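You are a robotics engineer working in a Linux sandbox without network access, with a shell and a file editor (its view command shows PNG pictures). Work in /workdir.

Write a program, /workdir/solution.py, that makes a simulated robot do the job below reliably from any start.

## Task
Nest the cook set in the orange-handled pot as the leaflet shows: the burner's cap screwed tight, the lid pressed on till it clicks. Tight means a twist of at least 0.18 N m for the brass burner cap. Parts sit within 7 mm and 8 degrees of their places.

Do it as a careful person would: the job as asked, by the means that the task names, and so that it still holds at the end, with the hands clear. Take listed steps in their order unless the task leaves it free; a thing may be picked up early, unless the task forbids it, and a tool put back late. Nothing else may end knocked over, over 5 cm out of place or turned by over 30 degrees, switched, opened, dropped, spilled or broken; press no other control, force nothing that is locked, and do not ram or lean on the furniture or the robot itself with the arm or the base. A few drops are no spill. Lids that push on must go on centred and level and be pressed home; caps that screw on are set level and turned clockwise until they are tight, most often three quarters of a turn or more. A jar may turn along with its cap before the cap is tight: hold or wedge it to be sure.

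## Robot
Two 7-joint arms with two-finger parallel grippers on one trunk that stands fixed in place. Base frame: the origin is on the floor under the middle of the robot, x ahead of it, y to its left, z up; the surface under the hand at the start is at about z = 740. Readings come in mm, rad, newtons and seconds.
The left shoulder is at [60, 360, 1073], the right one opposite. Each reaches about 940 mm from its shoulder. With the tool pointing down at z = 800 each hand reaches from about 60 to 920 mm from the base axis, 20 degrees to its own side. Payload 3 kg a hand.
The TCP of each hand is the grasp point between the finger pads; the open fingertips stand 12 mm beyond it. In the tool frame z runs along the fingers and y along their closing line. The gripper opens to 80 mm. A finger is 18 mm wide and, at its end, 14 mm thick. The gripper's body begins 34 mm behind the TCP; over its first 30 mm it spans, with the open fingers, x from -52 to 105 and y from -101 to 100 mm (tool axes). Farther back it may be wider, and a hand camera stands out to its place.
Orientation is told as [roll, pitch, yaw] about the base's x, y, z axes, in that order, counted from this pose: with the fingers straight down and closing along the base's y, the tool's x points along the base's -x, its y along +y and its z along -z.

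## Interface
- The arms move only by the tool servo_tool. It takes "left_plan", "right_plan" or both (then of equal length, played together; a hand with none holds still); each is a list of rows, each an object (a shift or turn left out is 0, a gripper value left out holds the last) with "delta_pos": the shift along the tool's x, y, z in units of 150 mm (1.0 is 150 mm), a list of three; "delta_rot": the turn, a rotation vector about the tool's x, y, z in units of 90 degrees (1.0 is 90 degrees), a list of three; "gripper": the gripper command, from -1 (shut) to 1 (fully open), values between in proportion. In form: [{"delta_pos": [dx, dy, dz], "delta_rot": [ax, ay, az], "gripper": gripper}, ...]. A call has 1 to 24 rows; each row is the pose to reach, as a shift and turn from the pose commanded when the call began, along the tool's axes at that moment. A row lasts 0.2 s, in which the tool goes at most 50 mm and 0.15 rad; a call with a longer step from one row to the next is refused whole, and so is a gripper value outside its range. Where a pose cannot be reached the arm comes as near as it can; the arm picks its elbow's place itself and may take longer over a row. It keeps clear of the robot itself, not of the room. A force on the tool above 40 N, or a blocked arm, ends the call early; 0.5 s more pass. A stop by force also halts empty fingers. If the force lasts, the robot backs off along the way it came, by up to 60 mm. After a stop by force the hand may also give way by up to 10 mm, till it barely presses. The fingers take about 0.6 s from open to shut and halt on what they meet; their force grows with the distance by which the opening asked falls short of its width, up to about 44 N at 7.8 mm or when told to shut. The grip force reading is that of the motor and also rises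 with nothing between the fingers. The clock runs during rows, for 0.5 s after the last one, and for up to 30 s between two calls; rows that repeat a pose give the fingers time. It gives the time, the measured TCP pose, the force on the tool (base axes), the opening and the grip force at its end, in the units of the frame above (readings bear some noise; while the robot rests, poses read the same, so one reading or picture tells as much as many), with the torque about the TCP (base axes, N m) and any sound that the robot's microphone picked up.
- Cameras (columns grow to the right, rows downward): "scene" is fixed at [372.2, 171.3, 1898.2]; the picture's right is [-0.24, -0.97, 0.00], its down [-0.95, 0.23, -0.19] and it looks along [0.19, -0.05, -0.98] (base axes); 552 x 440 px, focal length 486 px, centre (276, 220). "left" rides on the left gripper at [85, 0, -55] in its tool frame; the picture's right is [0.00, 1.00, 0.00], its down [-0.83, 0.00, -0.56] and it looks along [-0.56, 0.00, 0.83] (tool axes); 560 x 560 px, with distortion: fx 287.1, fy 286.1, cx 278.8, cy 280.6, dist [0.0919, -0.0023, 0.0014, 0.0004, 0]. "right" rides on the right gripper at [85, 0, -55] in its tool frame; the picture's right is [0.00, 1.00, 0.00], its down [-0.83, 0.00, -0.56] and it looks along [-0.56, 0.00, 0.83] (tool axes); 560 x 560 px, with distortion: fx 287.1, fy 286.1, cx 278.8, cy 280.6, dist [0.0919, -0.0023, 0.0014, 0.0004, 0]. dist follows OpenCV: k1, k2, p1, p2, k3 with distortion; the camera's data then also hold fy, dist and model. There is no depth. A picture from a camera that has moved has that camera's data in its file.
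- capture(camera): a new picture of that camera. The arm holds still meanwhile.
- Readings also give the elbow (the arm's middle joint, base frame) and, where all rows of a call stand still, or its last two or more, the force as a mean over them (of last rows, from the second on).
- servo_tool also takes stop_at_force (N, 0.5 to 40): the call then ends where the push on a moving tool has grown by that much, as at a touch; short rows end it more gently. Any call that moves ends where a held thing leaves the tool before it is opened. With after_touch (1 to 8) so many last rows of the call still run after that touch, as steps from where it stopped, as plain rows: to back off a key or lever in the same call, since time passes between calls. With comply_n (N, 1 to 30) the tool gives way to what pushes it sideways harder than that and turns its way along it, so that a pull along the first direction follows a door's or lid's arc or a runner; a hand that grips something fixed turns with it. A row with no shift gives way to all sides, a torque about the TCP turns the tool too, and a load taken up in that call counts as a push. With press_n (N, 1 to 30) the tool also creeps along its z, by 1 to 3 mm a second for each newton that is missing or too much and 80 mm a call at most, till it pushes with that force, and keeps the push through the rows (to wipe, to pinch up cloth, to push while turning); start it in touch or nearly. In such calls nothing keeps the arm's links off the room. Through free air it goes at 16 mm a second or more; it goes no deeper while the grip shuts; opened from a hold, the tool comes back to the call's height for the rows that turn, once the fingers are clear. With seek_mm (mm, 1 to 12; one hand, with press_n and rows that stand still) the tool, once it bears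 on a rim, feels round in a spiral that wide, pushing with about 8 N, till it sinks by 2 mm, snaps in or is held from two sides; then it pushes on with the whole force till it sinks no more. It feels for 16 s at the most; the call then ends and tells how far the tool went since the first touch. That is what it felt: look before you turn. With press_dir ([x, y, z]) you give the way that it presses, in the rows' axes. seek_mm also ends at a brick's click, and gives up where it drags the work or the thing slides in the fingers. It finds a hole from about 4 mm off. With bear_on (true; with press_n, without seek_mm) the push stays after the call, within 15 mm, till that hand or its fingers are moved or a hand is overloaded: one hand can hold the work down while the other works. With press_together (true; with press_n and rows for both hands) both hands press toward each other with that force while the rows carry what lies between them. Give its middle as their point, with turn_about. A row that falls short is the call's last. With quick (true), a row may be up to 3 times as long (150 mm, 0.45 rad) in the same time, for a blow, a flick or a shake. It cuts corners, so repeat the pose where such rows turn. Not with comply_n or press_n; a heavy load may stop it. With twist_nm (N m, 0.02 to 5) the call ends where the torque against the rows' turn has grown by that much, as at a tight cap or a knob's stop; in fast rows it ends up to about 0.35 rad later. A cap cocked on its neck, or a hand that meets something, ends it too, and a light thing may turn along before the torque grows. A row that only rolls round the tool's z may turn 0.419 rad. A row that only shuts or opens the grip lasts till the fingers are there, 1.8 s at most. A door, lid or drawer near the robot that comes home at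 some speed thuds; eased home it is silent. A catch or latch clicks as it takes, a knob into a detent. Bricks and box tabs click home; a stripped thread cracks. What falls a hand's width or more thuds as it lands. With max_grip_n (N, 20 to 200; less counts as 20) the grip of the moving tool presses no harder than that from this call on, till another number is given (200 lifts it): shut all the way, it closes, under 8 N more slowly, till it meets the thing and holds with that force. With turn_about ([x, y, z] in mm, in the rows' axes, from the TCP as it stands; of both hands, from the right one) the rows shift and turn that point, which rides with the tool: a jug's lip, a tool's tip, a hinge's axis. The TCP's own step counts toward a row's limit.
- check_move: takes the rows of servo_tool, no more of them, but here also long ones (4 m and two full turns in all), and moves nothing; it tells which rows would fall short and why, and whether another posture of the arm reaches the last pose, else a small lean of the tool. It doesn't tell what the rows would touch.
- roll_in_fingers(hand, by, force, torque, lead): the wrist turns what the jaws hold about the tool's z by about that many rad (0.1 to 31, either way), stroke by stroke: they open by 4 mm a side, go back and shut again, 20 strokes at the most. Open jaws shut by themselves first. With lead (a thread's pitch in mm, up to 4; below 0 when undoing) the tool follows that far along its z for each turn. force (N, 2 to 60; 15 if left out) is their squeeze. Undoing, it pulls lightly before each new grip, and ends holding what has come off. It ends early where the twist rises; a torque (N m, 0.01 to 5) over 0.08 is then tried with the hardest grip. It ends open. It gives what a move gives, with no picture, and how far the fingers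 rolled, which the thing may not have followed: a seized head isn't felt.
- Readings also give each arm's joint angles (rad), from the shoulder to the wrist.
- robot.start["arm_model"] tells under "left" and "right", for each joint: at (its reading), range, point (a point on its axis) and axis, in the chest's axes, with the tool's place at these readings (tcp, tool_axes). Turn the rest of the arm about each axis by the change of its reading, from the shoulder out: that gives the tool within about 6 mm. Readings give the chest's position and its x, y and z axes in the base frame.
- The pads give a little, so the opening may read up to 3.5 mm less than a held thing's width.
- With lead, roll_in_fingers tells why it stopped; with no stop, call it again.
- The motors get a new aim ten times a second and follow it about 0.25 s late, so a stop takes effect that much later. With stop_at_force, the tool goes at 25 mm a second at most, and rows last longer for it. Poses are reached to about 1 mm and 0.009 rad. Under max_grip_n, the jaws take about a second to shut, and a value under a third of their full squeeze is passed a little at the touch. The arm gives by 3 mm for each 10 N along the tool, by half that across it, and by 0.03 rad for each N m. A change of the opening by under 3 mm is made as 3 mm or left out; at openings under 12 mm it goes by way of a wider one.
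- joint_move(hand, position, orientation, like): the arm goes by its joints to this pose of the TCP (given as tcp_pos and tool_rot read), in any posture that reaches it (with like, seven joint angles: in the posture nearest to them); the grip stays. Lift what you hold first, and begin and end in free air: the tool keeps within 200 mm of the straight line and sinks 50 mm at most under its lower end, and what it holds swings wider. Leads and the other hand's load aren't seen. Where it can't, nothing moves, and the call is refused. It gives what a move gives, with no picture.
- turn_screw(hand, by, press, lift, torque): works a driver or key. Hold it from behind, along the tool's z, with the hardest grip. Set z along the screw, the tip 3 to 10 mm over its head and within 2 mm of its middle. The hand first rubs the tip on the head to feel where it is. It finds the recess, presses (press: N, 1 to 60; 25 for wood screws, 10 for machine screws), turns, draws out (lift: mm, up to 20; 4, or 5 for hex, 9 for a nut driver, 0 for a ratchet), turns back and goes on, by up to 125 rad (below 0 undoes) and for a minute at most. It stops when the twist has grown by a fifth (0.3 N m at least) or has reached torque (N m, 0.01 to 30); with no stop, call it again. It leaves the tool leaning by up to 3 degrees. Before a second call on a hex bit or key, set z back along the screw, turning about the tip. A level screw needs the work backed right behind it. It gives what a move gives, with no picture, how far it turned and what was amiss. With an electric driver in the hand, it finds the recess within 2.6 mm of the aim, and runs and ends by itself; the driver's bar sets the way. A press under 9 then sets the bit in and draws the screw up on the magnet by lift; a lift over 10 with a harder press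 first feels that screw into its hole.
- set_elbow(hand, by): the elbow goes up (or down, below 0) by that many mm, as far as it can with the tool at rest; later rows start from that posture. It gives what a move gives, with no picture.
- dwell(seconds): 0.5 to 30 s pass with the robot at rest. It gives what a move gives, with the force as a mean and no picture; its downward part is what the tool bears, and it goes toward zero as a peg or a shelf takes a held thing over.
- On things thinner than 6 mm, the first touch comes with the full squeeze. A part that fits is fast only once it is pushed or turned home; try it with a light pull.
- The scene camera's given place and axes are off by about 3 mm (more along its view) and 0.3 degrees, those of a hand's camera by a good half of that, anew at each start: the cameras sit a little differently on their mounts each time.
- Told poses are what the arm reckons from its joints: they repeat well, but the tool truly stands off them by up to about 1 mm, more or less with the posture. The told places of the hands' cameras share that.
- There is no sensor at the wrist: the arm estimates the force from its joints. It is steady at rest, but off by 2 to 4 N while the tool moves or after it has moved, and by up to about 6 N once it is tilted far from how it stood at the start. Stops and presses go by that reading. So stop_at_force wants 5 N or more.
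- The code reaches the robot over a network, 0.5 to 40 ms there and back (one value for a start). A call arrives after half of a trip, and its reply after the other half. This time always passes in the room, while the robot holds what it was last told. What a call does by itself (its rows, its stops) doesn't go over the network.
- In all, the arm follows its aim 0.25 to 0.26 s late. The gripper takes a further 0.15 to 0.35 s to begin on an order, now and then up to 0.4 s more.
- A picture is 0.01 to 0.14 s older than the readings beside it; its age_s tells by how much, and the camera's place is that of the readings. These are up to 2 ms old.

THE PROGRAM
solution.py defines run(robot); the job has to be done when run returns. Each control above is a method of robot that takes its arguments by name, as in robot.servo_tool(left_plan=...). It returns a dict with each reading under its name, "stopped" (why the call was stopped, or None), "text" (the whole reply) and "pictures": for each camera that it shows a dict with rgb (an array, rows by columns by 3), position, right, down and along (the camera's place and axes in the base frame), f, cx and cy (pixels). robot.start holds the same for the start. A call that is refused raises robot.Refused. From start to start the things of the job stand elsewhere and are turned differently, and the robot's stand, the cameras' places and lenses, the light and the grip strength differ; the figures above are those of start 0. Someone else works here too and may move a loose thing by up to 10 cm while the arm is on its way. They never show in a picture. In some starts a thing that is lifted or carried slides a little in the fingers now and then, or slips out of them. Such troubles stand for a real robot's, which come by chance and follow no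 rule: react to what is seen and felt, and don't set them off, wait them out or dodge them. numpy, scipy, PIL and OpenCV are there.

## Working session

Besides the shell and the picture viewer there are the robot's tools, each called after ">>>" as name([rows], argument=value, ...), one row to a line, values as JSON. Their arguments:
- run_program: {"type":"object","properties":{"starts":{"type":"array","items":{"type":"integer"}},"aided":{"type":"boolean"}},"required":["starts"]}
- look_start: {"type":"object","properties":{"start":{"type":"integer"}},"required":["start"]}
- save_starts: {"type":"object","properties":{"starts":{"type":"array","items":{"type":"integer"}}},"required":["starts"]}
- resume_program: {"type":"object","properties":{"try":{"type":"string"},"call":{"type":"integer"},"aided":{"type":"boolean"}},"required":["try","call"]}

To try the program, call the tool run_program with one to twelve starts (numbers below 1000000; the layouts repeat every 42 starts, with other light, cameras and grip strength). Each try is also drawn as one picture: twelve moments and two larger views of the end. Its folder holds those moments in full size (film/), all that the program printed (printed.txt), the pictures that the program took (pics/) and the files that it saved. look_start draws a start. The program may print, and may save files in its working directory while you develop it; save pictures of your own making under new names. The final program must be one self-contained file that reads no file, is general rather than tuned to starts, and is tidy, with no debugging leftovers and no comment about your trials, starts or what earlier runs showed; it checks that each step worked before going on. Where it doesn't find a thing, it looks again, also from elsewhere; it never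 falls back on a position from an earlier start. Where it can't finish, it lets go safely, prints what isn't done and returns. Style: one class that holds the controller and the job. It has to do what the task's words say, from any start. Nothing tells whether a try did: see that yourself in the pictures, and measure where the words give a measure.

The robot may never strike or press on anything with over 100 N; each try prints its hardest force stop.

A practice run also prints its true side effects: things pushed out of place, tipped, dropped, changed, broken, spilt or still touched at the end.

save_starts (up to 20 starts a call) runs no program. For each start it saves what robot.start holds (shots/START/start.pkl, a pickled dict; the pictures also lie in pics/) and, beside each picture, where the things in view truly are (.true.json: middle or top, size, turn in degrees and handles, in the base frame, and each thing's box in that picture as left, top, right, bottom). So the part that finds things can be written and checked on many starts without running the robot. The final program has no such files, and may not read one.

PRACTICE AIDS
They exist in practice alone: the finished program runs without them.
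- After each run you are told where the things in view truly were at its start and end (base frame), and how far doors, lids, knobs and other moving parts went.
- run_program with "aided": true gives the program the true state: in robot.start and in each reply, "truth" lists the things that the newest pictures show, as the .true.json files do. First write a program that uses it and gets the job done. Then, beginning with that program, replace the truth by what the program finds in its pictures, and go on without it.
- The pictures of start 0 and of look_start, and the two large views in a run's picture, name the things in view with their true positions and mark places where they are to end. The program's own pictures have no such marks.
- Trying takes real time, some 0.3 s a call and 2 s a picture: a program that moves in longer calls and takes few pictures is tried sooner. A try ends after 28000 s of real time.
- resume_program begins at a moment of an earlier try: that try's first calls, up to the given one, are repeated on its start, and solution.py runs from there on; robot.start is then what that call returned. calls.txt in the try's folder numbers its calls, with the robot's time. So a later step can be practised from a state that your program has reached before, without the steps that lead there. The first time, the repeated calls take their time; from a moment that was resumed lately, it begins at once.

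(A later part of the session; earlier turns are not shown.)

```bash
cd /workdir; cat src/v_vision.py
```

```text
    # ------------------------------------------------------------------ pictures

    @staticmethod
    def chroma(rgb):
        tone = np.log(cv2.GaussianBlur(rgb.astype(np.float32), (0, 0), 1.0) + 10.0)
        return tone[..., ::2] - tone[..., 1:2]

    def wood_colour(self, picture):
        """The table's colour as this camera shows it, for a white balance."""
        rgb = picture["rgb"][:400]
        chroma = self.chroma(rgb)
        warm = (np.abs(chroma - [0.23, -0.39]) < [0.22, 0.31]).all(2) & (rgb.max(2) < 250) & (rgb[..., 1] > 70)
        return np.median(chroma[warm], axis=0) if warm.sum() > 500 else np.array([0.15, -0.26])

    def prepare(self, picture, hand, position, axes, opening):
        """Turns a picture into a view: edges, colour masks and what the hand leaves free."""
        view = dict(hand=hand, tool=(position, axes), eye=np.array(picture["position"], float),
                    axes=np.array([picture["right"], picture["down"], picture["along"]], float),
                    focal=np.array([picture["f"], picture.get("fy", picture["f"])]),
                    centre=np.array([picture["cx"], picture["cy"]]),
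                    dist=np.array(picture.get("dist", np.zeros(5)), float),
                    tone=cv2.GaussianBlur(np.log(picture["rgb"].astype(np.float32) + 30.0), (0, 0), 0.9))
        view["edges"] = self.edge_directions(view["tone"], 0.035)
        view["soft"] = cv2.GaussianBlur(view["edges"], (0, 0), 1.8)
        red, blue = np.moveaxis(self.chroma(picture["rgb"]) - self.wood[hand], 2, 0)
        nearest = np.argmin([(red - r) ** 2 + (blue - b) ** 2 for _, r, b in SHADES], axis=0)
        for colour, _, _ in SHADES:
            view[colour] = np.array([shade[0] == colour for shade in SHADES], np.uint8)[nearest]
        view["glare"] = picture["rgb"][..., :2].min(2) > 210
        free = np.ones(nearest.shape, np.uint8)
        for side in (1, -1):
            corners = np.array([(x, side * (opening / 2 + y), z) for x in (-11, 11) for y, z in
                                ((-0.5, 13), (15, 13), (15, -6), (28, -28), (28, -36), (-0.5, -12), (9, -36))])
            cv2.fillConvexPoly(free, cv2.convexHull(
                self.project(view, position + corners @ axes.T).astype(np.int32)), 0)
        body = np.array([(22.0, y, -33.0) for y in np.linspace(-70, 70, 9)])
        free[int(self.project(view, position + body @ axes.T)[:, 1].min()):] = 0
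        view["free"] = cv2.erode(free, np.ones((7, 7), np.uint8), borderValue=0)
        return view

    @staticmethod
    def edge_directions(tone, faint):
        """Per pixel (cos, sin) of twice the edge normal's angle, fading out under a faint slope."""
        dx, dy = (cv2.Sobel(tone, cv2.CV_32F, *order, scale=0.125) for order in ((1, 0), (0, 1)))
        xx, yy, xy = (dx * dx).sum(2), (dy * dy).sum(2), (dx * dy).sum(2)
        return np.dstack([xx - yy, 2 * xy]) / (xx + yy + faint ** 2)[..., None]

    def eye(self, view, mount=None):
        """The camera's place and axes, corrected by what is known of its mount."""
        mount = self.mount[view["hand"]] if mount is None else mount
        return view["eye"] + view["tool"][1] @ mount[:3], turn(mount[3:]) @ view["axes"]

    def project(self, view, points, mount=None):
        """Pixel coordinates of points; those out of the lens's field land outside the picture."""
        eye, axes = self.eye(view, mount)
        seen = (points - eye) @ axes.T
        depth = np.maximum(seen[..., 2], 1.0)
        x, y = np.clip(seen[..., 0] / depth, -2, 2), np.clip(seen[..., 1] / depth, -2, 2)
        k1, k2, p1, p2, k3 = view["dist"]
        r2 = np.minimum(x * x + y * y, 2.5)
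        gain = 1 + r2 * (k1 + r2 * (k2 + r2 * k3))
        bent = np.stack([x * gain + 2 * p1 * x * y + p2 * (r2 + 2 * x * x),
                         y * gain + 2 * p2 * x * y + p1 * (r2 + 2 * y * y)], -1)
        return bent * view["focal"] + view["centre"]

    @staticmethod
    def lookup(image, pixels):
        """The image at the nearest pixels; the border stands in for what lies outside."""
        index = np.clip(np.rint(pixels), 0, np.array(image.shape[1::-1]) - 1).astype(int)
        return image[index[..., 1], index[..., 0]]

    @staticmethod
    def resample(image, pixels):
        return cv2.remap(image, pixels.astype(np.float32), None, cv2.INTER_LINEAR)

    @staticmethod
    def hidden(eye, points, name, pose):
        """Which points this part hides from the eye; a vessel shows what is seen through its mouth."""
        part = PARTS[name]
        low, high = (0.0, 10.0 if name == "lid" else part.height)
        start, ray = points - pose.foot, eye - points
        height, climb = start @ pose.axis, np.maximum(ray @ pose.axis, 1e-6)
        start, ray = start - height[..., None] * pose.axis, ray - climb[..., None] * pose.axis
        enter, leave = np.maximum((low - height) / climb, 0), (high - height) / climb
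        nearest = np.clip(-(start * ray).sum(-1) / ((ray * ray).sum(-1) + 1e-9), enter, leave)
        miss, mouth = (np.linalg.norm(start + at[..., None] * ray, axis=-1) for at in (nearest, leave))
        through = (part.wall > 0) & (height > 0) & (mouth < part.radius - part.wall)
        return (leave > 0) & (enter < 1) & (miss < part.radius + 1.0) & ~through

    def circles(self, view, pose, radii, heights, count, blockers):
        """Circles about a pose's axis (one pose or many): points, pixels, sides, visibility."""
        spoke = spokes(pose.axis, count)[..., None, :, :]
        points = (pose.foot[..., None, None, :] + heights[:, None, None] * pose.axis[..., None, None, :]
                  + radii[:, None, None] * spoke)
        pixels, eye = self.project(view, points), self.eye(view)[0]
        visible = self.lookup(view["free"], pixels) > 0
        for other, where in blockers:
            visible &= ~self.hidden(eye, points, other, where)
        return points, pixels, ((eye - points) * spoke).sum(-1), visible

    def outline(self, view, name, pose, count, blockers=()):
        """A part's outlines as points, pixels, unit normals and weights."""
        radii, heights, sides, weights = np.array(PARTS[name].outlines).T
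        points, pixels, facing, visible = self.circles(view, pose, radii, heights, count, blockers)
        from_above = (((self.eye(view)[0] - pose.foot) * pose.axis).sum(-1)[..., None] > heights)[..., None]
        under, outermost = (sides == UNDER)[:, None], (radii > PARTS[name].radius - 2)[:, None]
        visible &= np.where(from_above, (facing * sides[:, None] >= 0) & ~under,
                            under | outermost & (facing >= 0) & (sides[:, None] == NEAR))
        along = np.roll(pixels, -1, -2) - np.roll(pixels, 1, -2)
        normals = along[..., ::-1] * [1, -1] / (np.linalg.norm(along, axis=-1, keepdims=True) + 1e-9)
        return points, pixels, normals, weights[:, None] * visible

    def edge_score(self, views, name, pose, blockers=(), field="edges", count=48, doubt=0.05):
        """From 0 to 1, how well the pictures' edges follow the outlines; doubt counts against a small sight of them."""
        total, seen = 0.0, doubt * count
        for view in views:
            _, pixels, normals, weight = self.outline(view, name, pose, count, blockers)
            edge, x, y = self.lookup(view[field], pixels), normals[..., 0], normals[..., 1]
            total = total + (weight * (edge[..., 0] * (x * x - y * y) + edge[..., 1] * 2 * x * y)).sum((-1, -2))
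            seen = seen + weight.sum((-1, -2))
        return total / seen

    def colour_share(self, views, patches, pose, count=48):
        """From 0 to 1 for each patch, how far it shows its colour where there is no glare."""
        radii, heights, colours = zip(*patches)
        matching, seen = 0.5, 1.0
        for view in views:
            _, pixels, _, visible = self.circles(view, pose, np.array(radii), np.array(heights), count, ())
            visible &= ~self.lookup(view["glare"], pixels)
            shown = np.stack([self.lookup(view[colour], pixels[..., k, :, :]) for k, colour in enumerate(colours)], -2)
            matching, seen = matching + (shown * visible).sum(-1), seen + visible.sum(-1)
        return matching / seen

    def score(self, views, name, pose, blockers=()):
        """From 0 to 1, how well the views show the part at this pose, give or take a little height."""
        near = Pose(pose.foot + np.outer([-2.4, -1.2, 0.0, 1.2, 2.4], UP), pose.axis)
        return self.edge_score(views, name, near, blockers).max()

    def find_edges(self, view, pixels, normals, reach):
        """Along each normal the offset of the likeliest edge within reach, and its strength."""
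        offsets = np.arange(-np.ceil(2 * reach) - 2, np.ceil(2 * reach) + 3) * 0.5
        tone = self.resample(view["tone"], pixels[:, None] + offsets[:, None] * normals[:, None])
        slope = np.linalg.norm(tone[:, 2:] - tone[:, :-2], axis=-1)
        before, here, after, offsets = slope[:, :-2], slope[:, 1:-1], slope[:, 2:], offsets[2:-2]
        strength = here ** 2 / (here ** 2 + 0.04 ** 2) * ((here >= before) & (here > after))
        best = np.argmax(strength * here ** 0.3 * np.exp(-1.5 * (offsets / reach) ** 2), axis=1)
        pick = np.arange(len(best)), best
        bend = np.minimum(before[pick] - 2 * here[pick] + after[pick], -1e-9)
        return offsets[best] + 0.25 * np.clip((before[pick] - after[pick]) / bend, -1, 1), strength[pick]

    def fit(self, views, name, pose, blockers=(), settled=False, calibrate=None, reaches=(4, 3, 2, 1.5, 1.5)):
        """Moves a pose till the outlines lie on the pictures' edges; gives it and how closely they do.

        A settled part keeps its lean and ends at the height it began with. calibrate
        names a hand whose camera mount is to be found along with the pose.
        """
        across = spokes(pose.axis, 4)[:2]
        middle = pose.foot + pose.axis * PARTS[name].outlines[0][1]
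        spread = np.array([10.0, 10.0] + ([0.01 if calibrate else 0.6, 1e-4, 1e-4] if settled else [5.0, 0.1, 0.1])
                          + ([1.5] * 3 + [0.002] * 3 if calibrate else []))
        tiny = np.array([0.1] * 3 + [1e-3] * 2 + [0.1] * 3 + [1e-3] * 3)
        change = np.zeros(len(spread))

        def posed(values):
            spin = turn(values[3:5] @ across)
            return Pose(middle + values[:3] + spin @ (pose.foot - middle), spin @ pose.axis)

        for reach in reaches:
            now, rows, misses, weights, seen = posed(change), [], [], [], 10.0
            for view in views:
                points, pixels, normals, weight = self.outline(view, name, now, 96, blockers)
                use = weight > 0
                if not use.any():
                    continue
                points, pixels, normals = points[use], pixels[use], normals[use]
                miss, strength = self.find_edges(view, pixels, normals, reach)
                arm = points - middle - change[:3]
                moved = [self.project(view, points + step) for step in np.eye(3) * tiny[0]]
                moved += [self.project(view, points + np.cross(way * tiny[3], arm)) for way in across]
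                if calibrate:
                    moved += [self.project(view, points, self.mount[calibrate] + step) for step in np.diag(tiny[5:])]
                rows.append(((np.array(moved) - pixels) * normals).sum(-1).T / tiny[:len(change)])
                misses.append(miss)
                weights.append(weight[use] * strength)
                seen += weight.sum()
            if not rows:
                return pose, 0.0
            rows, misses, weights = np.vstack(rows), np.concatenate(misses), np.concatenate(weights)
            step = np.zeros(len(change))
            for scale in (reach, 0.6 * reach, 0.4 * reach):
                trust = 0.5 * weights / (1 + ((misses - rows @ step) / scale) ** 2) ** 2
                step = np.linalg.solve(rows.T @ (rows * trust[:, None]) + np.diag(spread ** -2),
                                       rows.T @ (trust * misses) - change / spread ** 2)
            change += step
            if calibrate:
                self.mount[calibrate] = self.mount[calibrate] + step[5:]
        fitted = posed(change)
        closeness = weights @ np.exp(-((misses - rows @ step) / 0.7) ** 2) / seen
        return Pose(fitted.foot - change[2] * UP, pose.axis) if settled else fitted, closeness

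    def refine(self, views, name, guesses, blockers=(), settled=False, span=8.0):
        """The best fit near any of the guessed poses, and its score.

        Rims show as edges side by side, so the fit is begun at several likely places.
        """
        shifts = plane((0, 0), (span, span), span / 5, 0.0).reshape(-1, 3)
        feet = (np.array([guess.foot for guess in guesses])[:, None] + shifts).reshape(-1, 3)
        axes = np.repeat([guess.axis for guess in guesses], len(shifts), axis=0)
        scores, fits = self.edge_score(views, name, Pose(feet, axes), blockers, "soft" if span > 8 else "edges", 32), []
        for _ in range(7):
            best = scores.argmax()
            fits.append(self.fit(views, name, Pose(feet[best], axes[best]), blockers, settled))
            scores[np.linalg.norm(feet - feet[best], axis=1) < 0.35 * span] = -1
        pose = max(fits, key=lambda found: found[1])[0]
        return pose, self.score(views, name, pose, blockers)

    def candidates(self, views, name, grid):
        """Points of a level grid, 2 mm apart, round which the part's main circle and colour show."""
        part = PARTS[name]
        radius = part.outlines[0][0]
        y, x, _ = np.moveaxis(plane((0, 0), [2 * int(radius / 2 + 4)] * 2, 2.0, 0.0), 2, 0)
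        distance, angle = np.hypot(x, y), 2 * np.arctan2(y, x)
        band = np.exp(-0.5 * ((distance - radius) / (1.5 + radius / 40)) ** 2)
        disc = (distance < radius) * 1.0

        def spread(image, kernel):
            return cv2.filter2D(image.astype(np.float32), -1, kernel, borderType=cv2.BORDER_CONSTANT)

        edges, colour, seen = 0.0, 0.0, 0.0
        for view in views:
            pixels = self.project(view, grid)
            free = self.lookup(view["free"], pixels).astype(np.float32)
            edges = edges + free[..., None] * self.edge_directions(self.resample(view["tone"], pixels), 0.06)
            colour = colour + free * self.lookup(view[part.patches[0][2]], pixels)
            seen = seen + free
        roundness = spread(edges[..., 0], band * np.cos(angle)) + spread(edges[..., 1], band * np.sin(angle))
        roundness /= spread(seen, band) + 0.3 * band.sum()
        merit = roundness * np.minimum(0.03 + spread(colour, disc) / (spread(seen, disc) + 1.0), 0.4)
        peaks = np.argwhere(merit == cv2.dilate(merit, np.ones((15, 15))))
        peaks = peaks[np.argsort(-merit[tuple(peaks.T)])[:4]]
        return grid[tuple(peaks.T)]

    def search(self, views, name, centre, half):
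        """The likeliest pose of a part on the board, on the table or tipped over the board's edge."""
        part = PARTS[name]
        height, found = part.outlines[0][1], [(None, 0.0)]
        tip = np.arctan2(BOARD_Z - TABLE_Z, 1.3 * part.radius)
        stances = [(BOARD_Z, UP), (TABLE_Z, UP)] + [
            (TABLE_Z + part.radius * np.sin(tip), turn(tip * way) @ UP) for way in spokes(UP, 8)]
        for point in self.candidates(views, name, plane(centre, half, 2.0, BOARD_Z + height)):
            if name != "pot" and "pot" in self.where and np.linalg.norm((point - self.where["pot"].foot)[:2]) < 60:
                continue
            near = [view for view in views if self.lookup(view["free"], self.project(view, point))] or views
            guesses = [Pose(np.append((point - height * axis)[:2], z), axis) for z, axis in stances]
            pose, score = self.refine(near, name, guesses, span=12.0)
            found.append((pose, score * min(1.0, 0.2 + 2 * self.colour_share(near, part.patches, pose).min())))
        return max(found, key=lambda candidate: candidate[1])

    def without_others(self, view, name):
        """A view in which the known parts, other than this one, count for little."""
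        colour = PARTS[name].patches[0][2]
        traced, covered = np.zeros((2, *view["free"].shape), np.uint8)
        for other in self.where.keys() - {name}:
            _, pixels, _, weight = self.outline(view, other, self.where[other], 720)
            if weight.any():
                traced[tuple(np.rint(pixels[weight > 0]).astype(int).T[::-1])] = 1
                if PARTS[other].patches[0][2] == colour:
                    cv2.fillConvexPoly(covered, cv2.convexHull(pixels.reshape(-1, 2).astype(np.int32)), 1)
        return {**view, colour: cv2.GaussianBlur(view[colour] * (1 - 0.3 * covered), (0, 0), 3.0),
                "edges": view["edges"] * (1 - cv2.dilate(traced, np.ones((4, 4), np.uint8)))[..., None]}

    def agreement(self, views, name, pose, field=None, count=16):
        """How well all the views at once show the part's colour, and the edges of this field, at a pose."""
        part = PARTS[name]
        radius, height = part.outlines[0][:2]
        hull = [(0.85 * part.radius, 0.1 * height, part.patches[0][2]), (0.8 * radius, 0.9 * height, part.patches[0][2])]
        merit = np.prod([np.clip(self.colour_share([view], hull, pose, 6).mean(-1), 0.05, 0.7) / 0.7
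                         for view in views], axis=0) ** (1.5 / len(views))
        if field:
            merit *= np.mean([np.sqrt(np.maximum(self.edge_score([view], name, pose, (), field, count, 0.3), 0))
                              for view in views], axis=0) ** 2
        margin = self.on_board(pose.foot + height / 2 * pose.axis)[..., 0]
        return merit * (margin < BOARD_HALF[0] + 30) * ((pose.axis[..., 2] > -0.4) | (2 * part.radius < WIDE))

    def search_heap(self, views, name, centre, half):
        """The likeliest pose of a part that may lie anyhow, also in or on other things.

        Poses are drawn at random, and the most promising ones climb to where colour and edges fit best.
        """
        part, dice = PARTS[name], np.random.default_rng(0)
        plain = [self.without_others(view, name) for view in views]
        depth, count = part.outlines[0][1] / 2, int(min(np.prod(half) * 100 / part.radius, 150000))
        axes = unit(dice.normal(size=(count, 3)) + UP)
        middles = np.column_stack([centre[:2] + dice.uniform(-1, 1, (count, 2)) * half,
                                   BOARD_Z - 8 + np.maximum(dice.uniform(-70, 90, count), 0)])
        middles[:, 2] += depth * np.abs(axes[:, 2]) + part.radius * np.hypot(*axes[:, :2].T)
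        merit = self.agreement(plain, name, Pose(middles - depth * axes, axes))
        for keep, step in ((1500, 12), (700, 9), (400, 7), (250, 5), (150, 4), (100, 3), (60, 2), (40, 1.5)):
            for view in plain:
                view["soft"] = cv2.GaussianBlur(view["edges"], (0, 0), 0.7 * step)
            best = np.argsort(-merit)[:keep]
            middles, axes = middles[best], axes[best]
            for _ in range(2):
                jitter = dice.normal(size=(2, 6000 // keep, len(axes), 3)) * 0.6 * step
                jitter[:, 0] = 0
                middles, axes = middles + jitter[0], unit(axes + jitter[1] * 1.5 / part.radius)
                merit = self.agreement(plain, name, Pose(middles - depth * axes, axes), "soft")
                best = merit.argmax(0), np.arange(merit.shape[1])
                middles, axes, merit = middles[best], axes[best], merit[best]
        found = []
        for _ in range(5):
            best = merit.argmax()
            for axis in (axes[best], -axes[best]):
                pose = self.fit(views, name, Pose(middles[best] - depth * axis, axis), reaches=(6, 4, 3, 2, 1.5))[0]
                found.append((pose, self.agreement(plain, name, pose, "edges", 48)))
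            merit[np.linalg.norm(middles - middles[best], axis=1) + 30 * (1 - (axes @ axes[best]) ** 2) < 4] = -1
        return max(found, key=lambda candidate: candidate[1])

    def find_board(self, views):
        """The board's middle and its axes (away from the robot, to the left), or None."""
        step = 3.0
        grid = plane((700, 0), (420, 750), step, BOARD_Z)
        votes = 0.0
        for view in views:
            pixels = self.project(view, grid)
            votes = votes + self.lookup((view["teal"] - 1.0 * view["wood"]) * view["free"], pixels)
        votes, best = np.sign(votes).astype(np.float32), (0.4, None)
        for yaw in np.radians(np.arange(-15, 15.1, 0.5)):
            axes = turn(UP * yaw)[:2, :2]
            inside = (np.abs(plane((0, 0), (270, 480), step, 0.0)[..., :2] @ axes) < BOARD_HALF).all(2)
            match = cv2.filter2D(votes, -1, inside / inside.sum(), borderType=cv2.BORDER_CONSTANT)
            if match.max() > best[0]:
                best = match.max(), (grid.reshape(-1, 3)[match.argmax(), :2], axes)
        return best[1]
```

```bash
cd /workdir; cat src/x_job.py src/z_run.py
```

```text
    # ------------------------------------------------------------------ handling

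    def grasp(self, hand, grip, clearance):
        """Comes down the last stretch and shuts the fingers; tells whether they hold the part."""
        position, axes, width, bite = grip
        self.opening[hand] = min(width + clearance, WIDE)
        self.move(hand, position - (bite + 14) * axes[:, 2], axes, 15.0)
        if self.feel(hand, position, axes, 3.0) and np.linalg.norm(self.tool(hand)[0] - position) > 3:
            return False
        self.fingers(hand, 0.0)
        if self.holds(hand, width):
            return True
        self.loosen(hand)
        return False

    def loosen(self, hand):
        self.fingers(hand, np.clip(self.state[hand + "_finger_gap"] + 6.5, 13.0, WIDE))

    def pick(self, name):
        """Takes a part and lifts it; tells whether it can go straight to its place."""
        for _ in range(5):
            (hand, *way), direct, _ = self.plan_grip(name)
            position, axes, _, _ = self.grip_on(name, self.where[name], *way)
            self.tried.append(position + 30 * axes[:, 0])
            self.opening[hand] = WIDE
            self.travel(hand, position - 110 * axes[:, 2], axes)
            views = [self.look(hand)]
            if self.locate(views, name) > 20:
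                continue
            position, axes, _, _ = self.grip_on(name, self.where[name], *way)
            self.move(hand, position - 60 * axes[:, 2], axes)
            views.append(self.look(hand))
            if self.score(views[1:], name, self.where[name]) < 0.2:
                self.locate(views[1:], name)
                continue
            self.locate(views, name)
            grip = self.grip_on(name, self.where[name], *way)
            if self.grasp(hand, grip, self.clearance(name)):
                self.held = Load(hand, name, self.in_tool(self.where.pop(name), *self.tool(hand)), grip.width)
                self.under_way, self.tried = name, []
                self.rise(hand)
                return direct
            self.back_off(hand, 50.0)
        raise RuntimeError(f"the {name} could not be gripped")

    def turn_over(self):
        """Passes a part that is held upside down to the other hand, which takes it by its top."""
        giver, name, held, _ = self.held
        taker, part, toward = OTHER[giver], PARTS[name], np.array([0.0, -SIDE[giver], 0.0])
        axes = attitude(-SIDE[giver] * np.pi / 2, lean_of(-toward)) @ turn(-lean_of(held.axis))
        self.travel(giver, np.array([560.0, 0.0, self.safe_height(axes)]) - axes @ held.foot, axes)
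        self.see_load(self.look(giver))
        pose = self.load_pose()
        across = unit(np.cross(self.tool(giver)[1][:, 1], pose.axis))
        across *= np.copysign(1, across @ attitude(0.0, lean_of(toward))[:, 1])
        axes = np.column_stack([np.cross(pose.axis, across), across, -pose.axis])
        bite = part.bite - 1.5
        grip = Grip(pose.foot + (part.height - bite + TIP) * pose.axis, axes, part.width, bite)
        self.move(taker, grip.position + 110 * pose.axis, axes)
        taken = self.grasp(taker, grip, 22.0)
        if taken:
            self.held = Load(taker, name, self.in_tool(pose, *self.tool(taker)), grip.width)
            self.loosen(giver)
        self.back_off(giver if taken else taker, 90.0)
        if not taken:
            raise RuntimeError(f"the {name} could not be handed over")

    def release(self, pose):
        """Lets go of the held part, which is then about at this pose, and draws the hand back."""
        hand, name, _, _ = self.held
        self.held, self.where[name] = None, pose
        self.loosen(hand)
        self.back_off(hand, 40.0)

    def set_down(self):
        """Puts the held part on the nearest good spot outside the pot."""
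        hand, name, _, _ = self.held
        self.rise(hand)
        self.see_load(self.look(hand))
        spot, yaw = self.plan_spot(self.load_pose().foot)
        position, axes = self.carry_pose(name, self.held.pose, spot, yaw)
        self.travel(hand, position, axes)
        if self.feel(hand, position + 15 * UP, axes, 5.0):
            raise RuntimeError(f"something is in the way of the {name}")
        self.feel(hand, position - 8 * UP, axes)
        self.release(spot)

    def aim(self, name):
        """Carries the held part near its place and checks both in one picture; gives the tool's pose there."""
        hand, target = self.held.hand, self.place_of(name)
        yaw = self.plan_carry(hand, name, self.held.pose, target, PARTS)[1]
        self.travel(hand, *self.peek_pose(name, target, self.carry_pose(name, self.held.pose, target, yaw)[1]))
        view = self.look(hand)
        load = self.see_load(view)
        if load is None or -self.held.pose.axis[2] < np.cos(0.35):
            raise RuntimeError(f"the {name} sits badly in the fingers")
        self.confirm(view, dict.fromkeys(["pot", self.guide_of(name)]), [(name, load)])
        return self.carry_pose(name, self.held.pose, self.place_of(name), yaw)

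    def lower_vessel(self, hand, name, position, axes):
        """Lowers a vessel till the outer finger is just over the rims round it."""
        pot = self.where["pot"]
        rim = max(PARTS[other].seat + PARTS[other].height for other in self.nested
                  if PARTS[other].wall and PARTS[other].radius < PARTS[name].radius + 24)
        tips = (position + TIP * axes[:, 2] - pot.foot) @ pot.axis - 10 * abs(axes[:, 0] @ pot.axis)
        position = position + pot.axis * max(rim + 1.5 - tips, 0.0)
        self.feel(hand, position, axes, 3.0)
        if (self.tool(hand)[0] - position) @ pot.axis > 5:
            raise RuntimeError(f"the {name} caught on a rim")

    def lower_solid(self, hand, name, position, axes):
        """Lowers a part till it bears on its seat, feeling round for the seat if it stops short."""
        axis, slack = self.where["pot"].axis, 3.0 if name in ("cap", "lid") else 5.0
        if not self.feel(hand, position + 16 * axis, axes, 5.0):
            self.feel(hand, position - 7 * axis, axes, 1.5)
        if slack < (self.tool(hand)[0] - position) @ axis < 14:
            self.play(hand, [self.tool(hand)] * 4, press_n=8.0, seek_mm=3.0)
        if (self.tool(hand)[0] - position) @ axis > slack:
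            raise RuntimeError(f"the {name} did not go down onto its seat")

    def press_lid(self, hand):
        """Presses the lid till it is heard to snap home, feeling round for the pot's mouth if it does not."""
        self.heard.clear()
        for force in (15.0, 23.0, 28.0, 33.0):
            if force > 25:
                self.press(hand, 0.0)
                self.play(hand, [self.tool(hand)] * 4, press_n=15.0, seek_mm=5.0)
            self.press(hand, force)
            clicked = any("snap" in sound or "click" in sound for sound in self.heard)
            if clicked and force > 20:
                self.undone.remove("press the lid home")
                break
        self.press(hand, 0.0)
        if not clicked:
            raise RuntimeError("the lid did not click")

    def put_in(self, name):
        if self.held.pose.axis[2] > 0.4:
            self.turn_over()
        hand = self.held.hand
        position, axes = self.aim(name)
        self.travel(hand, position, axes)
        if PARTS[name].wall:
            self.lower_vessel(hand, name, position, axes)
        else:
            self.lower_solid(hand, name, position, axes)
        if name == "lid":
            self.press_lid(hand)
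        self.release(self.place_of(name))

    def yaw_along(self, hand, way):
        """The handiest yaw over the pot at which the fingers close at right angles to this direction."""
        middle = self.mid_yaw(hand, self.where["pot"].foot)
        return middle + wrap(2 * (np.arctan2(way[1], way[0]) - middle)) / 2

    def nudge(self, hand, name):
        """Pushes a nested vessel back to the pot's axis, with the shut fingers inside its rim."""
        part, pose, offset = PARTS[name], self.where[name], self.off_axis(name)
        way = -unit(offset)
        axes = attitude(self.yaw_along(hand, np.cross(UP, way)), lean_of(pose.axis))
        depth = min([6.0] + [part.height - 2.0 - PARTS[other].height - (self.where[other].foot - pose.foot) @ pose.axis
                             for other in self.nested[self.nested.index(name) + 1:]])
        touch = np.sqrt((part.radius - part.wall) ** 2 - 9 ** 2) - 14
        contact = pose.foot + (part.height - depth + TIP) * pose.axis + touch * way
        self.opening[hand] = 0.0
        self.travel(hand, contact - 3.5 * way, axes)
        self.move(hand, contact - 3.5 * way + 20 * pose.axis, axes)
        if not self.feel(hand, contact - 3.5 * way, axes, 4.0):
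            self.feel(hand, contact - offset, axes, 1.5)
            self.move(hand, contact - offset - 2 * way + 10 * pose.axis, axes)
        self.rise(hand)

    def grasp_in_pot(self, hand, name, yaw):
        grip = self.grip_on(name, self.where[name], yaw, 1, 0.0)
        if np.linalg.norm(self.tool(hand)[0] - grip.position) > 45:
            self.travel(hand, grip.position, grip.axes)
        if not self.grasp(hand, grip, 5.5):
            raise RuntimeError(f"the fingers did not get round the {name}")

    def touch_top(self, hand, name, yaw, opening):
        """Sets the fingertips on top of a part; gives how much higher than expected that is."""
        pose, axes = self.where[name], attitude(yaw)
        top = pose.foot + max(np.sign(pose.axis[2]), 0) * PARTS[name].height * pose.axis + TIP * UP
        self.opening[hand] = opening
        self.travel(hand, top, axes)
        self.move(hand, top + 12 * UP, axes, 15.0)
        if not self.feel(hand, top - 10 * UP, axes, 1.5):
            raise RuntimeError(f"the {name} is not under the fingers")
        return self.tool(hand)[0][2] - top[2]

    def drag(self, hand, name):
        """Draws a part that has fallen against the bowl's wall to the middle, where the fingers fit round it."""
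        offset = self.off_axis(name)
        self.touch_top(hand, name, self.yaw_along(hand, offset), 18.0)
        position, axes = self.tool(hand)
        self.move(hand, position - offset, axes, 3.0)
        self.back_off(hand, 30.0)
        self.where[name] = Pose(self.where[name].foot - offset, self.where[name].axis)

    def slide(self, hand, name):
        """Moves the burner back to the pot's axis, holding it by its topmost part."""
        offset = self.off_axis(name)
        self.grasp_in_pot(hand, name, self.yaw_along(hand, offset - self.off_axis("orange bowl")))
        position, axes = self.tool(hand)
        self.move(hand, position - offset - 1.5 * axes[:, 2], axes, 1.5)
        self.move(hand, position - offset, axes)
        self.loosen(hand)
        self.back_off(hand, 30.0)

    def twist(self, hand, angle, lead):
        """Turns the cap clockwise, following its thread; gives how far the hand sank."""
        position, axes = self.tool(hand)
        self.play(hand, [(position + axes[:, 2] * lead * by / (2 * np.pi), axes @ turn(UP * by))
                         for by in np.linspace(0, angle, int(angle / 0.145) + 2)[1:]])
        return (self.tool(hand)[0] - position) @ axes[:, 2]

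    def resists(self, hand):
        """Turns the cap a little from rest; tells whether that took the twist of a tight one."""
        position, axes = self.tool(hand)
        path = [(position, axes @ turn(UP * 0.07 * max(k, 0))) for k in range(-2, 7)]
        return "torque" in str(self.play(hand, path, twist_nm=TIGHT))

    def screw_stroke(self, hand):
        """Turns the cap as far as the wrist goes, pressing a little so that the burner stays; tells whether it is down."""
        pot = self.where["pot"]
        self.grasp_in_pot(hand, "cap", self.mid_yaw(hand, pot.foot) + 2.55)
        self.press(hand, 9.0)
        for angle in (1.7, 1.7, 1.7):
            sink = self.twist(hand, angle, PITCH)
            self.sunk, self.turned = self.sunk + sink, self.turned + angle
            down = self.turned > THREAD and self.sunk > 3.5 and sink < 0.3
            if down:
                break
        self.press(hand, 0.0)
        height = PARTS["cap"].seat - min(self.sunk, THREAD * PITCH / (2 * np.pi))
        position = self.tool(hand)[0]
        self.where["cap"] = Pose(position + (height - (position - pot.foot) @ pot.axis) * pot.axis, pot.axis)
        self.loosen(hand)
        self.back_off(hand, 22.0)
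        return down

    # ------------------------------------------------------------------- the job

    def hand_at_pot(self):
        """The hand that is over the pot already, else the one that reaches it best."""
        pot = self.where["pot"].foot
        return min(SIDE, key=lambda hand: np.linalg.norm(pot - SHOULDER[hand])
                   - 300 * (np.linalg.norm((pot - self.tool(hand)[0])[:2]) < 100))

    def ready_pot(self):
        """Sees to it that the pot stands flat and firm, in reach of both arms."""
        for attempt in range(3):
            self.look_into_pot(self.hand_at_pot())
            pot = self.where["pot"]
            reach = max(np.linalg.norm((pot.foot - shoulder)[:2]) for shoulder in SHOULDER.values())
            firm = tilt_of(pot) < 0.01 and not -80 < self.board_margin(pot.foot) < 17
            if firm and reach < 785 and (attempt or self.hindrance(pot) < 1.2):
                return
            self.pick("pot")
            self.set_down()
        raise RuntimeError("the pot does not stand firm")

    def lies_in_place(self, name):
        """Whether a part is in its place already, as it may be after a mishap."""
        if name == "lid":
            return "press the lid home" not in self.undone
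        if name in ("cap", "ring") or not self.over_pot(name):
            return False
        pose = self.where[name]
        if name == "burner" and abs(pose.axis[2]) > 0.97 and 6 < np.linalg.norm(self.off_axis(name)) < 35:
            self.drag(self.hand_at_pot(), name)
        near = np.linalg.norm(self.where[name].foot - self.place_of(name).foot) < 14
        return near and self.seated(self.hand_at_pot(), name)

    def nest(self, name):
        """Brings a part to its place, by way of a handier spot where it cannot be gripped straight."""
        if not self.lies_in_place(name):
            for _ in range(3):
                if self.pick(name):
                    break
                self.set_down()
            else:
                raise RuntimeError(f"the {name} cannot be brought into reach")
            self.put_in(name)
            if not self.seated(self.hand_at_pot(), name):
                raise RuntimeError(f"the {name} does not sit in its place")
        self.nested.append(name)

    def true_up(self):
        """Measures what shows of the nest, and centres what has drifted while it can still be reached."""
        hand = self.hand_at_pot()
        shown = [name for name in self.nested[1:] if PARTS[name].wall]
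        shown += [name for name in self.nested if not PARTS[name].wall][-1:]
        for attempt in range(6):
            self.confirm(self.look_into_pot(hand), shown)
            strays = [name for name in shown if np.linalg.norm(self.off_axis(name)) > (
                3.5 if PARTS[name].radius > 60 else 7.0 if "windshield" in shown else 2.3)]
            if not strays or attempt == 5:
                return
            if PARTS[strays[0]].wall:
                self.nudge(hand, strays[0])
            else:
                self.slide(hand, strays[0])

    def run_cap_down(self):
        """Turns the cap till it has sunk along its thread and sinks no more."""
        hand = self.hand_at_pot()
        self.confirm(self.look_into_pot(hand), ["cap"])
        while not self.screw_stroke(hand):
            if self.turned > 2.5 * THREAD:
                raise RuntimeError("the cap does not run down its thread")

    def tighten_cap(self):
        """Twists the cap home with the fingertips pressed on its top, which also holds the burner, and tests it."""
        hand = self.hand_at_pot()
        self.true_up()
        if self.touch_top(hand, "cap", self.mid_yaw(hand, self.where["cap"].foot) + 1.8, 32.0) > 2.5:
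            self.back_off(hand, 22.0)
            self.screw_stroke(hand)
            raise RuntimeError("the cap was not yet down")
        self.press(hand, 28.0)
        self.twist(hand, 0.55, 0.0)
        tight = any(self.resists(hand) for _ in range(6))
        self.press(hand, 0.0)
        self.back_off(hand, 22.0)
        if not tight:
            raise RuntimeError("the cap does not feel tight")
        self.undone.remove("tighten the cap")

    def persist(self, step, *arguments):
        """Does a step, putting things in order and looking round anew after each mishap."""
        for attempt in range(5):
            try:
                if attempt:
                    self.let_go()
                    self.survey()
                return step(*arguments)
            except (RuntimeError, self.robot.Refused) as error:
                trouble = error
                print("Trouble:", trouble)
        raise RuntimeError(trouble)

    def let_go(self):
        """Puts down what is held, on a free spot or else on what is under it, and lifts both hands clear."""
        try:
            if self.held:
                self.set_down()
        except RuntimeError:
            if self.held:
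                position, axes = self.tool(self.held.hand)
                self.feel(self.held.hand, np.append(position[:2], TABLE_Z), axes, 5.0)
                self.release(self.load_pose())
        for hand in SIDE:
            self.rise(hand)
            self.opening[hand] = WIDE

    def withdraw(self):
        self.let_go()
        for hand in SIDE:
            self.park(hand)

    def fill(self):
        """Nests the parts that are still out, in the order of the leaflet."""
        for name in list(PARTS)[len(self.nested):]:
            self.persist(self.nest, name)
            if name == "cap":
                self.persist(self.run_cap_down)
                self.persist(self.tighten_cap)
            if name != "lid":
                self.persist(self.true_up)

    def work(self):
        try:
            self.survey()
            self.persist(self.ready_pot)
            for hand in SIDE:
                self.persist(self.calibrate, hand)
            self.fill()
        except (RuntimeError, self.robot.Refused) as trouble:
            print("Giving up:", trouble)
        for _ in range(3):
            try:
                self.withdraw()
                break
            except (RuntimeError, self.robot.Refused) as trouble:
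                print("Trouble:", trouble)
        undone = self.undone + [f"nest the {name}" for name in PARTS if name not in self.nested]
        undone += [f"centre the {name}" for name in self.nested if name in self.where
                   and np.linalg.norm(self.off_axis(name)) > 7]
        print("Not done: " + ", ".join(undone) if undone else "The set is nested, the cap tight and the lid home.")

def run(robot):
    CookSet(robot).work()
```

```bash
cd /workdir; cat dev/trace.py dev/drop.py dev/res.py dev/ed.py dev/t26.py
```

```text
# ---- dev tracing
import json as _json, time as _time, traceback as _tb
_out=open('trace.txt','w',buffering=1); _print=print
def print(*a):
    _print(*a,file=_out)
    if str(a[0]).startswith(('Trouble','Not done','Giving','The set','TRUE','END','Traceback')) or 'CAPTURN' in a[1:2]: _print(*a)
np.set_printoptions(precision=1, suppress=True, linewidth=200)
_N={'orange-handled pot':'pot','bright inner pot':'inner pot','green camp bowl':'green bowl','orange camp bowl':'orange bowl','brass spirit burner':'burner','black simmer ring':'ring','red windshield':'windshield','brass burner cap':'cap','cook set lid':'lid'}
class _Robot:
    def __init__(s,r): s.r=r; s.start=r.start; s.Refused=r.Refused; s.n=0; s.truth={}; s.yaw={}; s.pics=0
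    def __getattr__(s,k):
        f=getattr(s.r,k)
        def g(**a):
            s.n+=1; r=f(**a)
            for x in r.get('truth') or []:
                if x['name'] in _N:
                    c=np.array(x['centre'],float)
                    if x['name'].startswith('orange-h'): y=np.radians(x['yaw']); c[:2]+=3.5*np.array([-np.sin(y),np.cos(y)])
                    s.truth[_N[x['name']]]=(c,x['tilt']); s.yaw[_N[x['name']]]=x['yaw']
            if k=='servo_tool' and ((r['stopped'] and 'as much as was asked' not in r['stopped'] and 'amount asked' not in r['stopped']) or r.get('heard') or 'seek_mm' in a): print('   [%d] stop:'%s.n,(r['stopped'] or '')[:140],'| heard',r.get('heard'), 'SEEK' if 'seek_mm' in a else '')
            return r
        return g
def s_up(p): return p.foot[2]>500
def _f(p): return '%s t%.1f'%(p.foot,np.degrees(np.arccos(np.clip(p.axis[2],-1,1))) if s_up(p) else np.degrees(np.arccos(np.clip(-p.axis[2],-1,1))))
class _Traced(CookSet):
    log=[]
    def say(s,*a): print('[%d %.0fs]'%(s.robot.n,s.state['clock']),*a)
    def err(s,n,p):
        if n not in s.robot.truth: return ''
        c,t=s.robot.truth[n]; return 'err %s T%d'%(p.foot+p.axis*PARTS[n].height/2-c,t)
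    def look(s,h):
        v=super().look(h); s.robot.pics+=1
        s.log.append(dict(hand=h,call=s.robot.n,p=v['tool'][0].tolist(),R=v['tool'][1].tolist(),gap=s.state[h+'_finger_gap'],mount=s.mount[h].tolist(),mounts={k:m.tolist() for k,m in s.mount.items()},wood={k:np.array(m).tolist() for k,m in s.wood.items()},held=s.held and [s.held[1],s.held[2].foot.tolist(),s.held[2].axis.tolist()],where={n:[p.foot.tolist(),p.axis.tolist()] for n,p in s.where.items()},nested=list(s.nested),board=s.board and [s.board[0].tolist(),s.board[1].tolist()],truth={n:[c.tolist(),t] for n,(c,t) in s.robot.truth.items()}))
        return v
    def refine(s,*a,**k):
        r=super().refine(*a,**k); s.last=r[1]; return r
    def check_hold(s):
        if s.held and not s.holds(s.held.hand,s.held.width):
            import inspect
            print('Trouble: SLIP',s.held[1],[f.function for f in inspect.stack()[1:6] if f.function not in ('persist','fill')],'call',s.robot.n)
        super().check_hold()
    def untangle(s,h):
        q=s.state[h+'_joint angles']; s.q3=max(getattr(s,'q3',0),abs(q[2]))
        if abs(q[2])>0.9: s.say('UNTANGLE',h,np.array(q))
        super().untangle(h)
    def turn_over(s):
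        s.say('TURNOVER'); super().turn_over(); s.say(' handed',[(h,s.state[h+'_joint angles']) for h in SIDE])
    def drag(s,h,n):
        s.say('DRAG',s.off_axis(n)); super().drag(h,n)
    def find_fallen(s,n,c):
        r=super().find_fallen(n,c); s.say('FALLEN',n,r,_f(s.where[n]),s.err(n,s.where[n])); return r
    def search_heap(s,*a):
        r=super().search_heap(*a); s.say(' heap',_f(r[0]),'%.2f'%r[1]); return r
    def survey(s):
        super().survey(); s.say('survey',{n:_f(p) for n,p in s.where.items() if n not in s.nested[1:]})
    def locate(s,v,n):
        r=super().locate(v,n)
        if n!='pot' or r>1.5: s.say(' locate',n,_f(s.where[n]),'off %.1f sc %.2f'%(r,s.last),s.err(n,s.where[n]))
        return r
    def calibrate(s,h):
        super().calibrate(h); s.say('calib',h,s.mount[h][:3],np.degrees(s.mount[h][3:])*10,_f(s.where['pot']),s.err('pot',s.where['pot']))
    def plan_grip(s,n,ignore=()):
        r=super().plan_grip(n,ignore)
        if ignore: return r
        s.say('GRIP',n,r[0][0],'yaw %.2f side %d slant %.2f'%r[0][1:],r[1],'%.1f'%r[2]); return r
    def plan_spot(s,o):
        r=super().plan_spot(o); s.say(' spot',r[0].foot,'from',o); return r
    def rel(s):
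        T=s.robot.truth
        if 'pot' not in T: return ''
        P=T['pot'][0]
        return 'TRUE '+' '.join('%s(%.0f,%.0f%s)'%(n[:3],*(T[n][0]-P)[:2],'' if T[n][1]<2 else ' t%d'%T[n][1]) for n in list(PARTS)[1:] if n in T and np.linalg.norm((T[n][0]-P)[:2])<50)
    def see_load(s,v):
        b=s.held[2]; p=super().see_load(v); s.say(' load',s.held[1],'was',_f(b),'now',_f(s.held[2]),'sc %.2f gap %.1f'%(s.last,s.state[s.held[0]+'_finger_gap']),p and s.err(s.held[1],p)); return p
    def confirm(s,v,ns,b=()):
        o=[]
        for n in ns:
            super().confirm(v,[n],b); o.append('%s(%.1f,%.1f|%.2f)'%(n[:3],*s.off_axis(n)[:2],s.last))
        s.say(' nest',*o,'' if b else s.rel())
    def aim(s,n):
        r=super().aim(n); s.aimed=r[0]; return r
    def release(s,p):
        h=s.held[0]; s.say(' release over aim',s.tool(h)[0]-getattr(s,'aimed',0),'F',np.array(s.state[h+'_force']),'gap',s.state[h+'_finger_gap'],'grip',s.state[h+'_gripper_force']); super().release(p)
    def seated(s,h,n):
        r=super().seated(h,n); s.say('SEAT',n,r,'sc %.2f'%s.last,r and s.err(n,s.where[n])); return r
    def nudge(s,h,n):
        s.say(' NUDGE',n); super().nudge(h,n)
    def slide(s,h,n):
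        s.say(' SLIDE',n); super().slide(h,n)
    def press(s,h,f):
        a=s.tool(h)[0]; super().press(h,f)
        if f>21: s.say('  press',f,a,'->',s.tool(h)[0]-a,'F',np.array(s.state[h+'_force']))
    def twist(s,h,a,l):
        r=super().twist(h,a,l); s.sinks=getattr(s,'sinks',[])+['%.1f'%r]; return r
    def screw_stroke(s,h):
        r=super().screw_stroke(h); s.say('  stroke',getattr(s,'sinks',''),s.where['cap'].foot); s.sinks=[]; return r
    def tighten_cap(s):
        try: super().tighten_cap()
        finally: s.say('  tighten',getattr(s,'sinks','')); s.sinks=[]
    def feel(s,h,p,a,step=2.0):
        r=super().feel(h,p,a,step)
        if r and not s.held: s.say('  touch at',s.tool(h)[0]-p)
        return r
    def resists(s,h):
        f=s.push(h); r=super().resists(h); s.sinks=getattr(s,'sinks',[])+['%s@%.0fN'%(r,f)]; return r
    def hindrance(s,p):
        r=super().hindrance(p)
        if r>0.3 and not s.held: s.say(' hindrance %.1f'%r)
        return r
    def run_cap_down(s):
        Y=s.robot.yaw
        if not s.turned: s.rel0=Y.get('cap',0)-Y.get('burner',0)
        super().run_cap_down()
    def true_up(s):
        super().true_up(); Y=s.robot.yaw
        if s.nested[-1]=='cap' and Y: s.say('CAPTURN',720+(s.rel0-Y['cap']+Y['burner'])%360)
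_Base=_Traced
def _summary(j):
    P=j.robot.truth.get('pot')
    print(j.rel()); print('END calls',j.robot.n,'pics',j.robot.pics,'clock %.0f cpu %.0f q3 %.1f'%(j.state['clock'],_time.process_time(),getattr(j,'q3',0)))
def run(robot):
    j=_Traced(_Robot(robot))
    try: _work(j)
    except Exception: print(_tb.format_exc()[-1500:])
    _json.dump(j.log,open('log.json','w')); _summary(j)
def _work(j): j.work()

class _Drop(_Traced):
    dropped=set(); rng=None
    def aim(s,n):
        if s.rng is None:
            s.rng=np.random.default_rng(int(abs(s.robot.start['left_tcp_pos'][0])*1000+abs(s.where['pot'].foot[1])*77)); s.first=s.rng.integers(1,7)
        if n not in s.dropped and len(s.nested)>=s.first:
            s.dropped.add(n); h=s.held[0]; t=s.place_of(n)
            yaw=s.plan_carry(h,n,s.held[2],t,PARTS)[1]
            p,a=s.peek_pose(n,t,s.carry_pose(n,s.held[2],t,yaw)[1])
            path=s.line(h,p,a,35.0,True); k=int(s.rng.uniform(0.45,1.0)*len(path))
            s.play(h,path[:k]); s.opening[h]=min(WIDE,PARTS[n].width+9); s.play(h,(path[k:]+[path[-1]]*3)[:3])
            s.robot.capture(camera='scene'); s.robot.capture(camera=h); s.log.append(None); s.log.append(None); T=s.robot.truth
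            print('Trouble: DROP',n,'%.2f'%(k/len(path)),'rel pot',T[n][0]-[*T['pot'][0][:2],0],'tilt',T[n][1],'call',s.robot.n)
            s.check_hold()
        return super().aim(n)
_Traced=_Drop
"""res.py RUN CALL body.py : build solution.py for resuming at a capture call with the logged state."""
import sys, json, subprocess
sys.path.insert(0,'/workdir/dev')
import off
d='/workdir/runs/'+sys.argv[1]; call=int(sys.argv[2])
log=[x for x in json.load(open(d+'/log.json')) if x]; e=[x for x in log if x['call']<=call][-1]
wood=e.get('wood') or {h:w.tolist() for h,w in off.blank(d).wood.items()}
mount={h:([x['mount'] for x in log if x['hand']==h and x['call']<=call+200] or [[0]*6])[-1] for h in ('left','right')}
if 'mounts' in e: mount=e['mounts']
st=dict(e=e,wood=wood,mount=mount,call=call)
src='''
_ST=%r
def run(robot):
    r=_Robot(robot); r.n=_ST['call']; e=_ST['e']
    keep=CookSet.wood_colour; CookSet.wood_colour=lambda s,p: np.zeros(2)
    r.start=dict(robot.start,pictures={'left':None,'right':None})
    j=_Traced(r); CookSet.wood_colour=keep
    j.wood={h:np.array(w) for h,w in _ST['wood'].items()}; j.mount={h:np.array(w,float) for h,w in _ST['mount'].items()}
    j.where={n:Pose(np.array(a),np.array(b)) for n,(a,b) in e['where'].items()}; j.nested=list(e['nested'])
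    j.board=e['board'] and tuple(np.array(x) for x in e['board'])
    r.truth={n:(np.array(c),t) for n,(c,t) in e['truth'].items()}
    if 'left_tcp_pos' not in j.state: j.state.update(robot.dwell(seconds=0.5))
    for h in SIDE: j.opening[h]=min(WIDE,j.state[h+'_finger_gap'])
    if e['held']: j.held=Load(e['hand'],e['held'][0],Pose(np.array(e['held'][1]),np.array(e['held'][2])),e['gap']); j.under_way=e['held'][0]; j.opening[e['hand']]=0.0
    try: _body(j)
    except Exception: print(_tb.format_exc()[-1500:])
    _json.dump(j.log,open('log.json','w')); _summary(j)
def _truth(j,tag,cam='scene'):
    j.robot.capture(camera=cam); T=j.robot.truth; P=T['pot'][0]
    print(tag,' '.join('%%s(%%.0f,%%.0f,%%.0f|%%d)'%%(n[:3],*(T[n][0]-[P[0],P[1],0]),T[n][1]) for n in PARTS if n in T and np.linalg.norm((T[n][0]-P)[:2])<60),'yaw',[j.robot.yaw.get(n) for n in ('orange bowl','burner','cap')])
'''%st
open('/workdir/dev/_extra.py','w').write(src+open(sys.argv[3]).read())
subprocess.run(['/workdir/dev/build.sh','trace','dev/_extra.py'])
def sub(p,old,new):
    s=open(p).read(); assert s.count(old)==1,(p,old,s.count(old)); open(p,'w').write(s.replace(old,new))
def between(p,a,b,new):
    s=open(p).read(); i=s.index(a); k=s.index(b,i) if b else len(s); open(p,'w').write(s[:i]+new+s[k:])
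A,B,C,D,V,W,X=['/workdir/src/'+n+'.py' for n in 'a_head b_class c_motion d_plan v_vision w_find x_job'.split()]
T='/workdir/dev/trace.py'
import sys; sys.path.insert(0,'/workdir/dev')
from t23 import *
seen=set()
for d,j,G in cases([x for a in sys.argv[1:] for x in sorted(glob.glob('/workdir/runs/'+a))]):
    e=G[-1]; n=[k for k,w in e['where'].items() if abs(w[0][2]-855)<.01][0]
    c,t=e['truth'][n]; key=(d,n,tuple(np.round(np.array(c)/15)))
    if key in seen: continue
    seen.add(key)
    views=[at(j,e) for e in G]
    j.note('pot',j.refine(views,'pot',[j.where['pot']],span=10.0)[0]) if n!='pot' else 0
    p,sc=j.search_heap(views,n,j.where[n].foot,(170,170))
    s='%s %d %-11s ag %.2f sc %.2f err %s tilt %.0f/%d'%(d[-11:],e['call'],n,sc,j.score(views,n,p),(centre(n,p)-c).round(0),tilt(p),t)
    far=[k for k in j.where if k not in j.nested and k!=n and np.abs(j.where[k].foot-j.where[n].foot)[:2].max()>260]
    if far:
        k=far[len(seen)%len(far)]; p,sc=j.search_heap(views,k,j.where[n].foot,(170,170))
        if np.linalg.norm(p.foot-j.where[k].foot)>30: s+=' | false %s ag %.2f sc %.2f'%(k,sc,j.score(views,k,p))
    print(s,flush=True)
```

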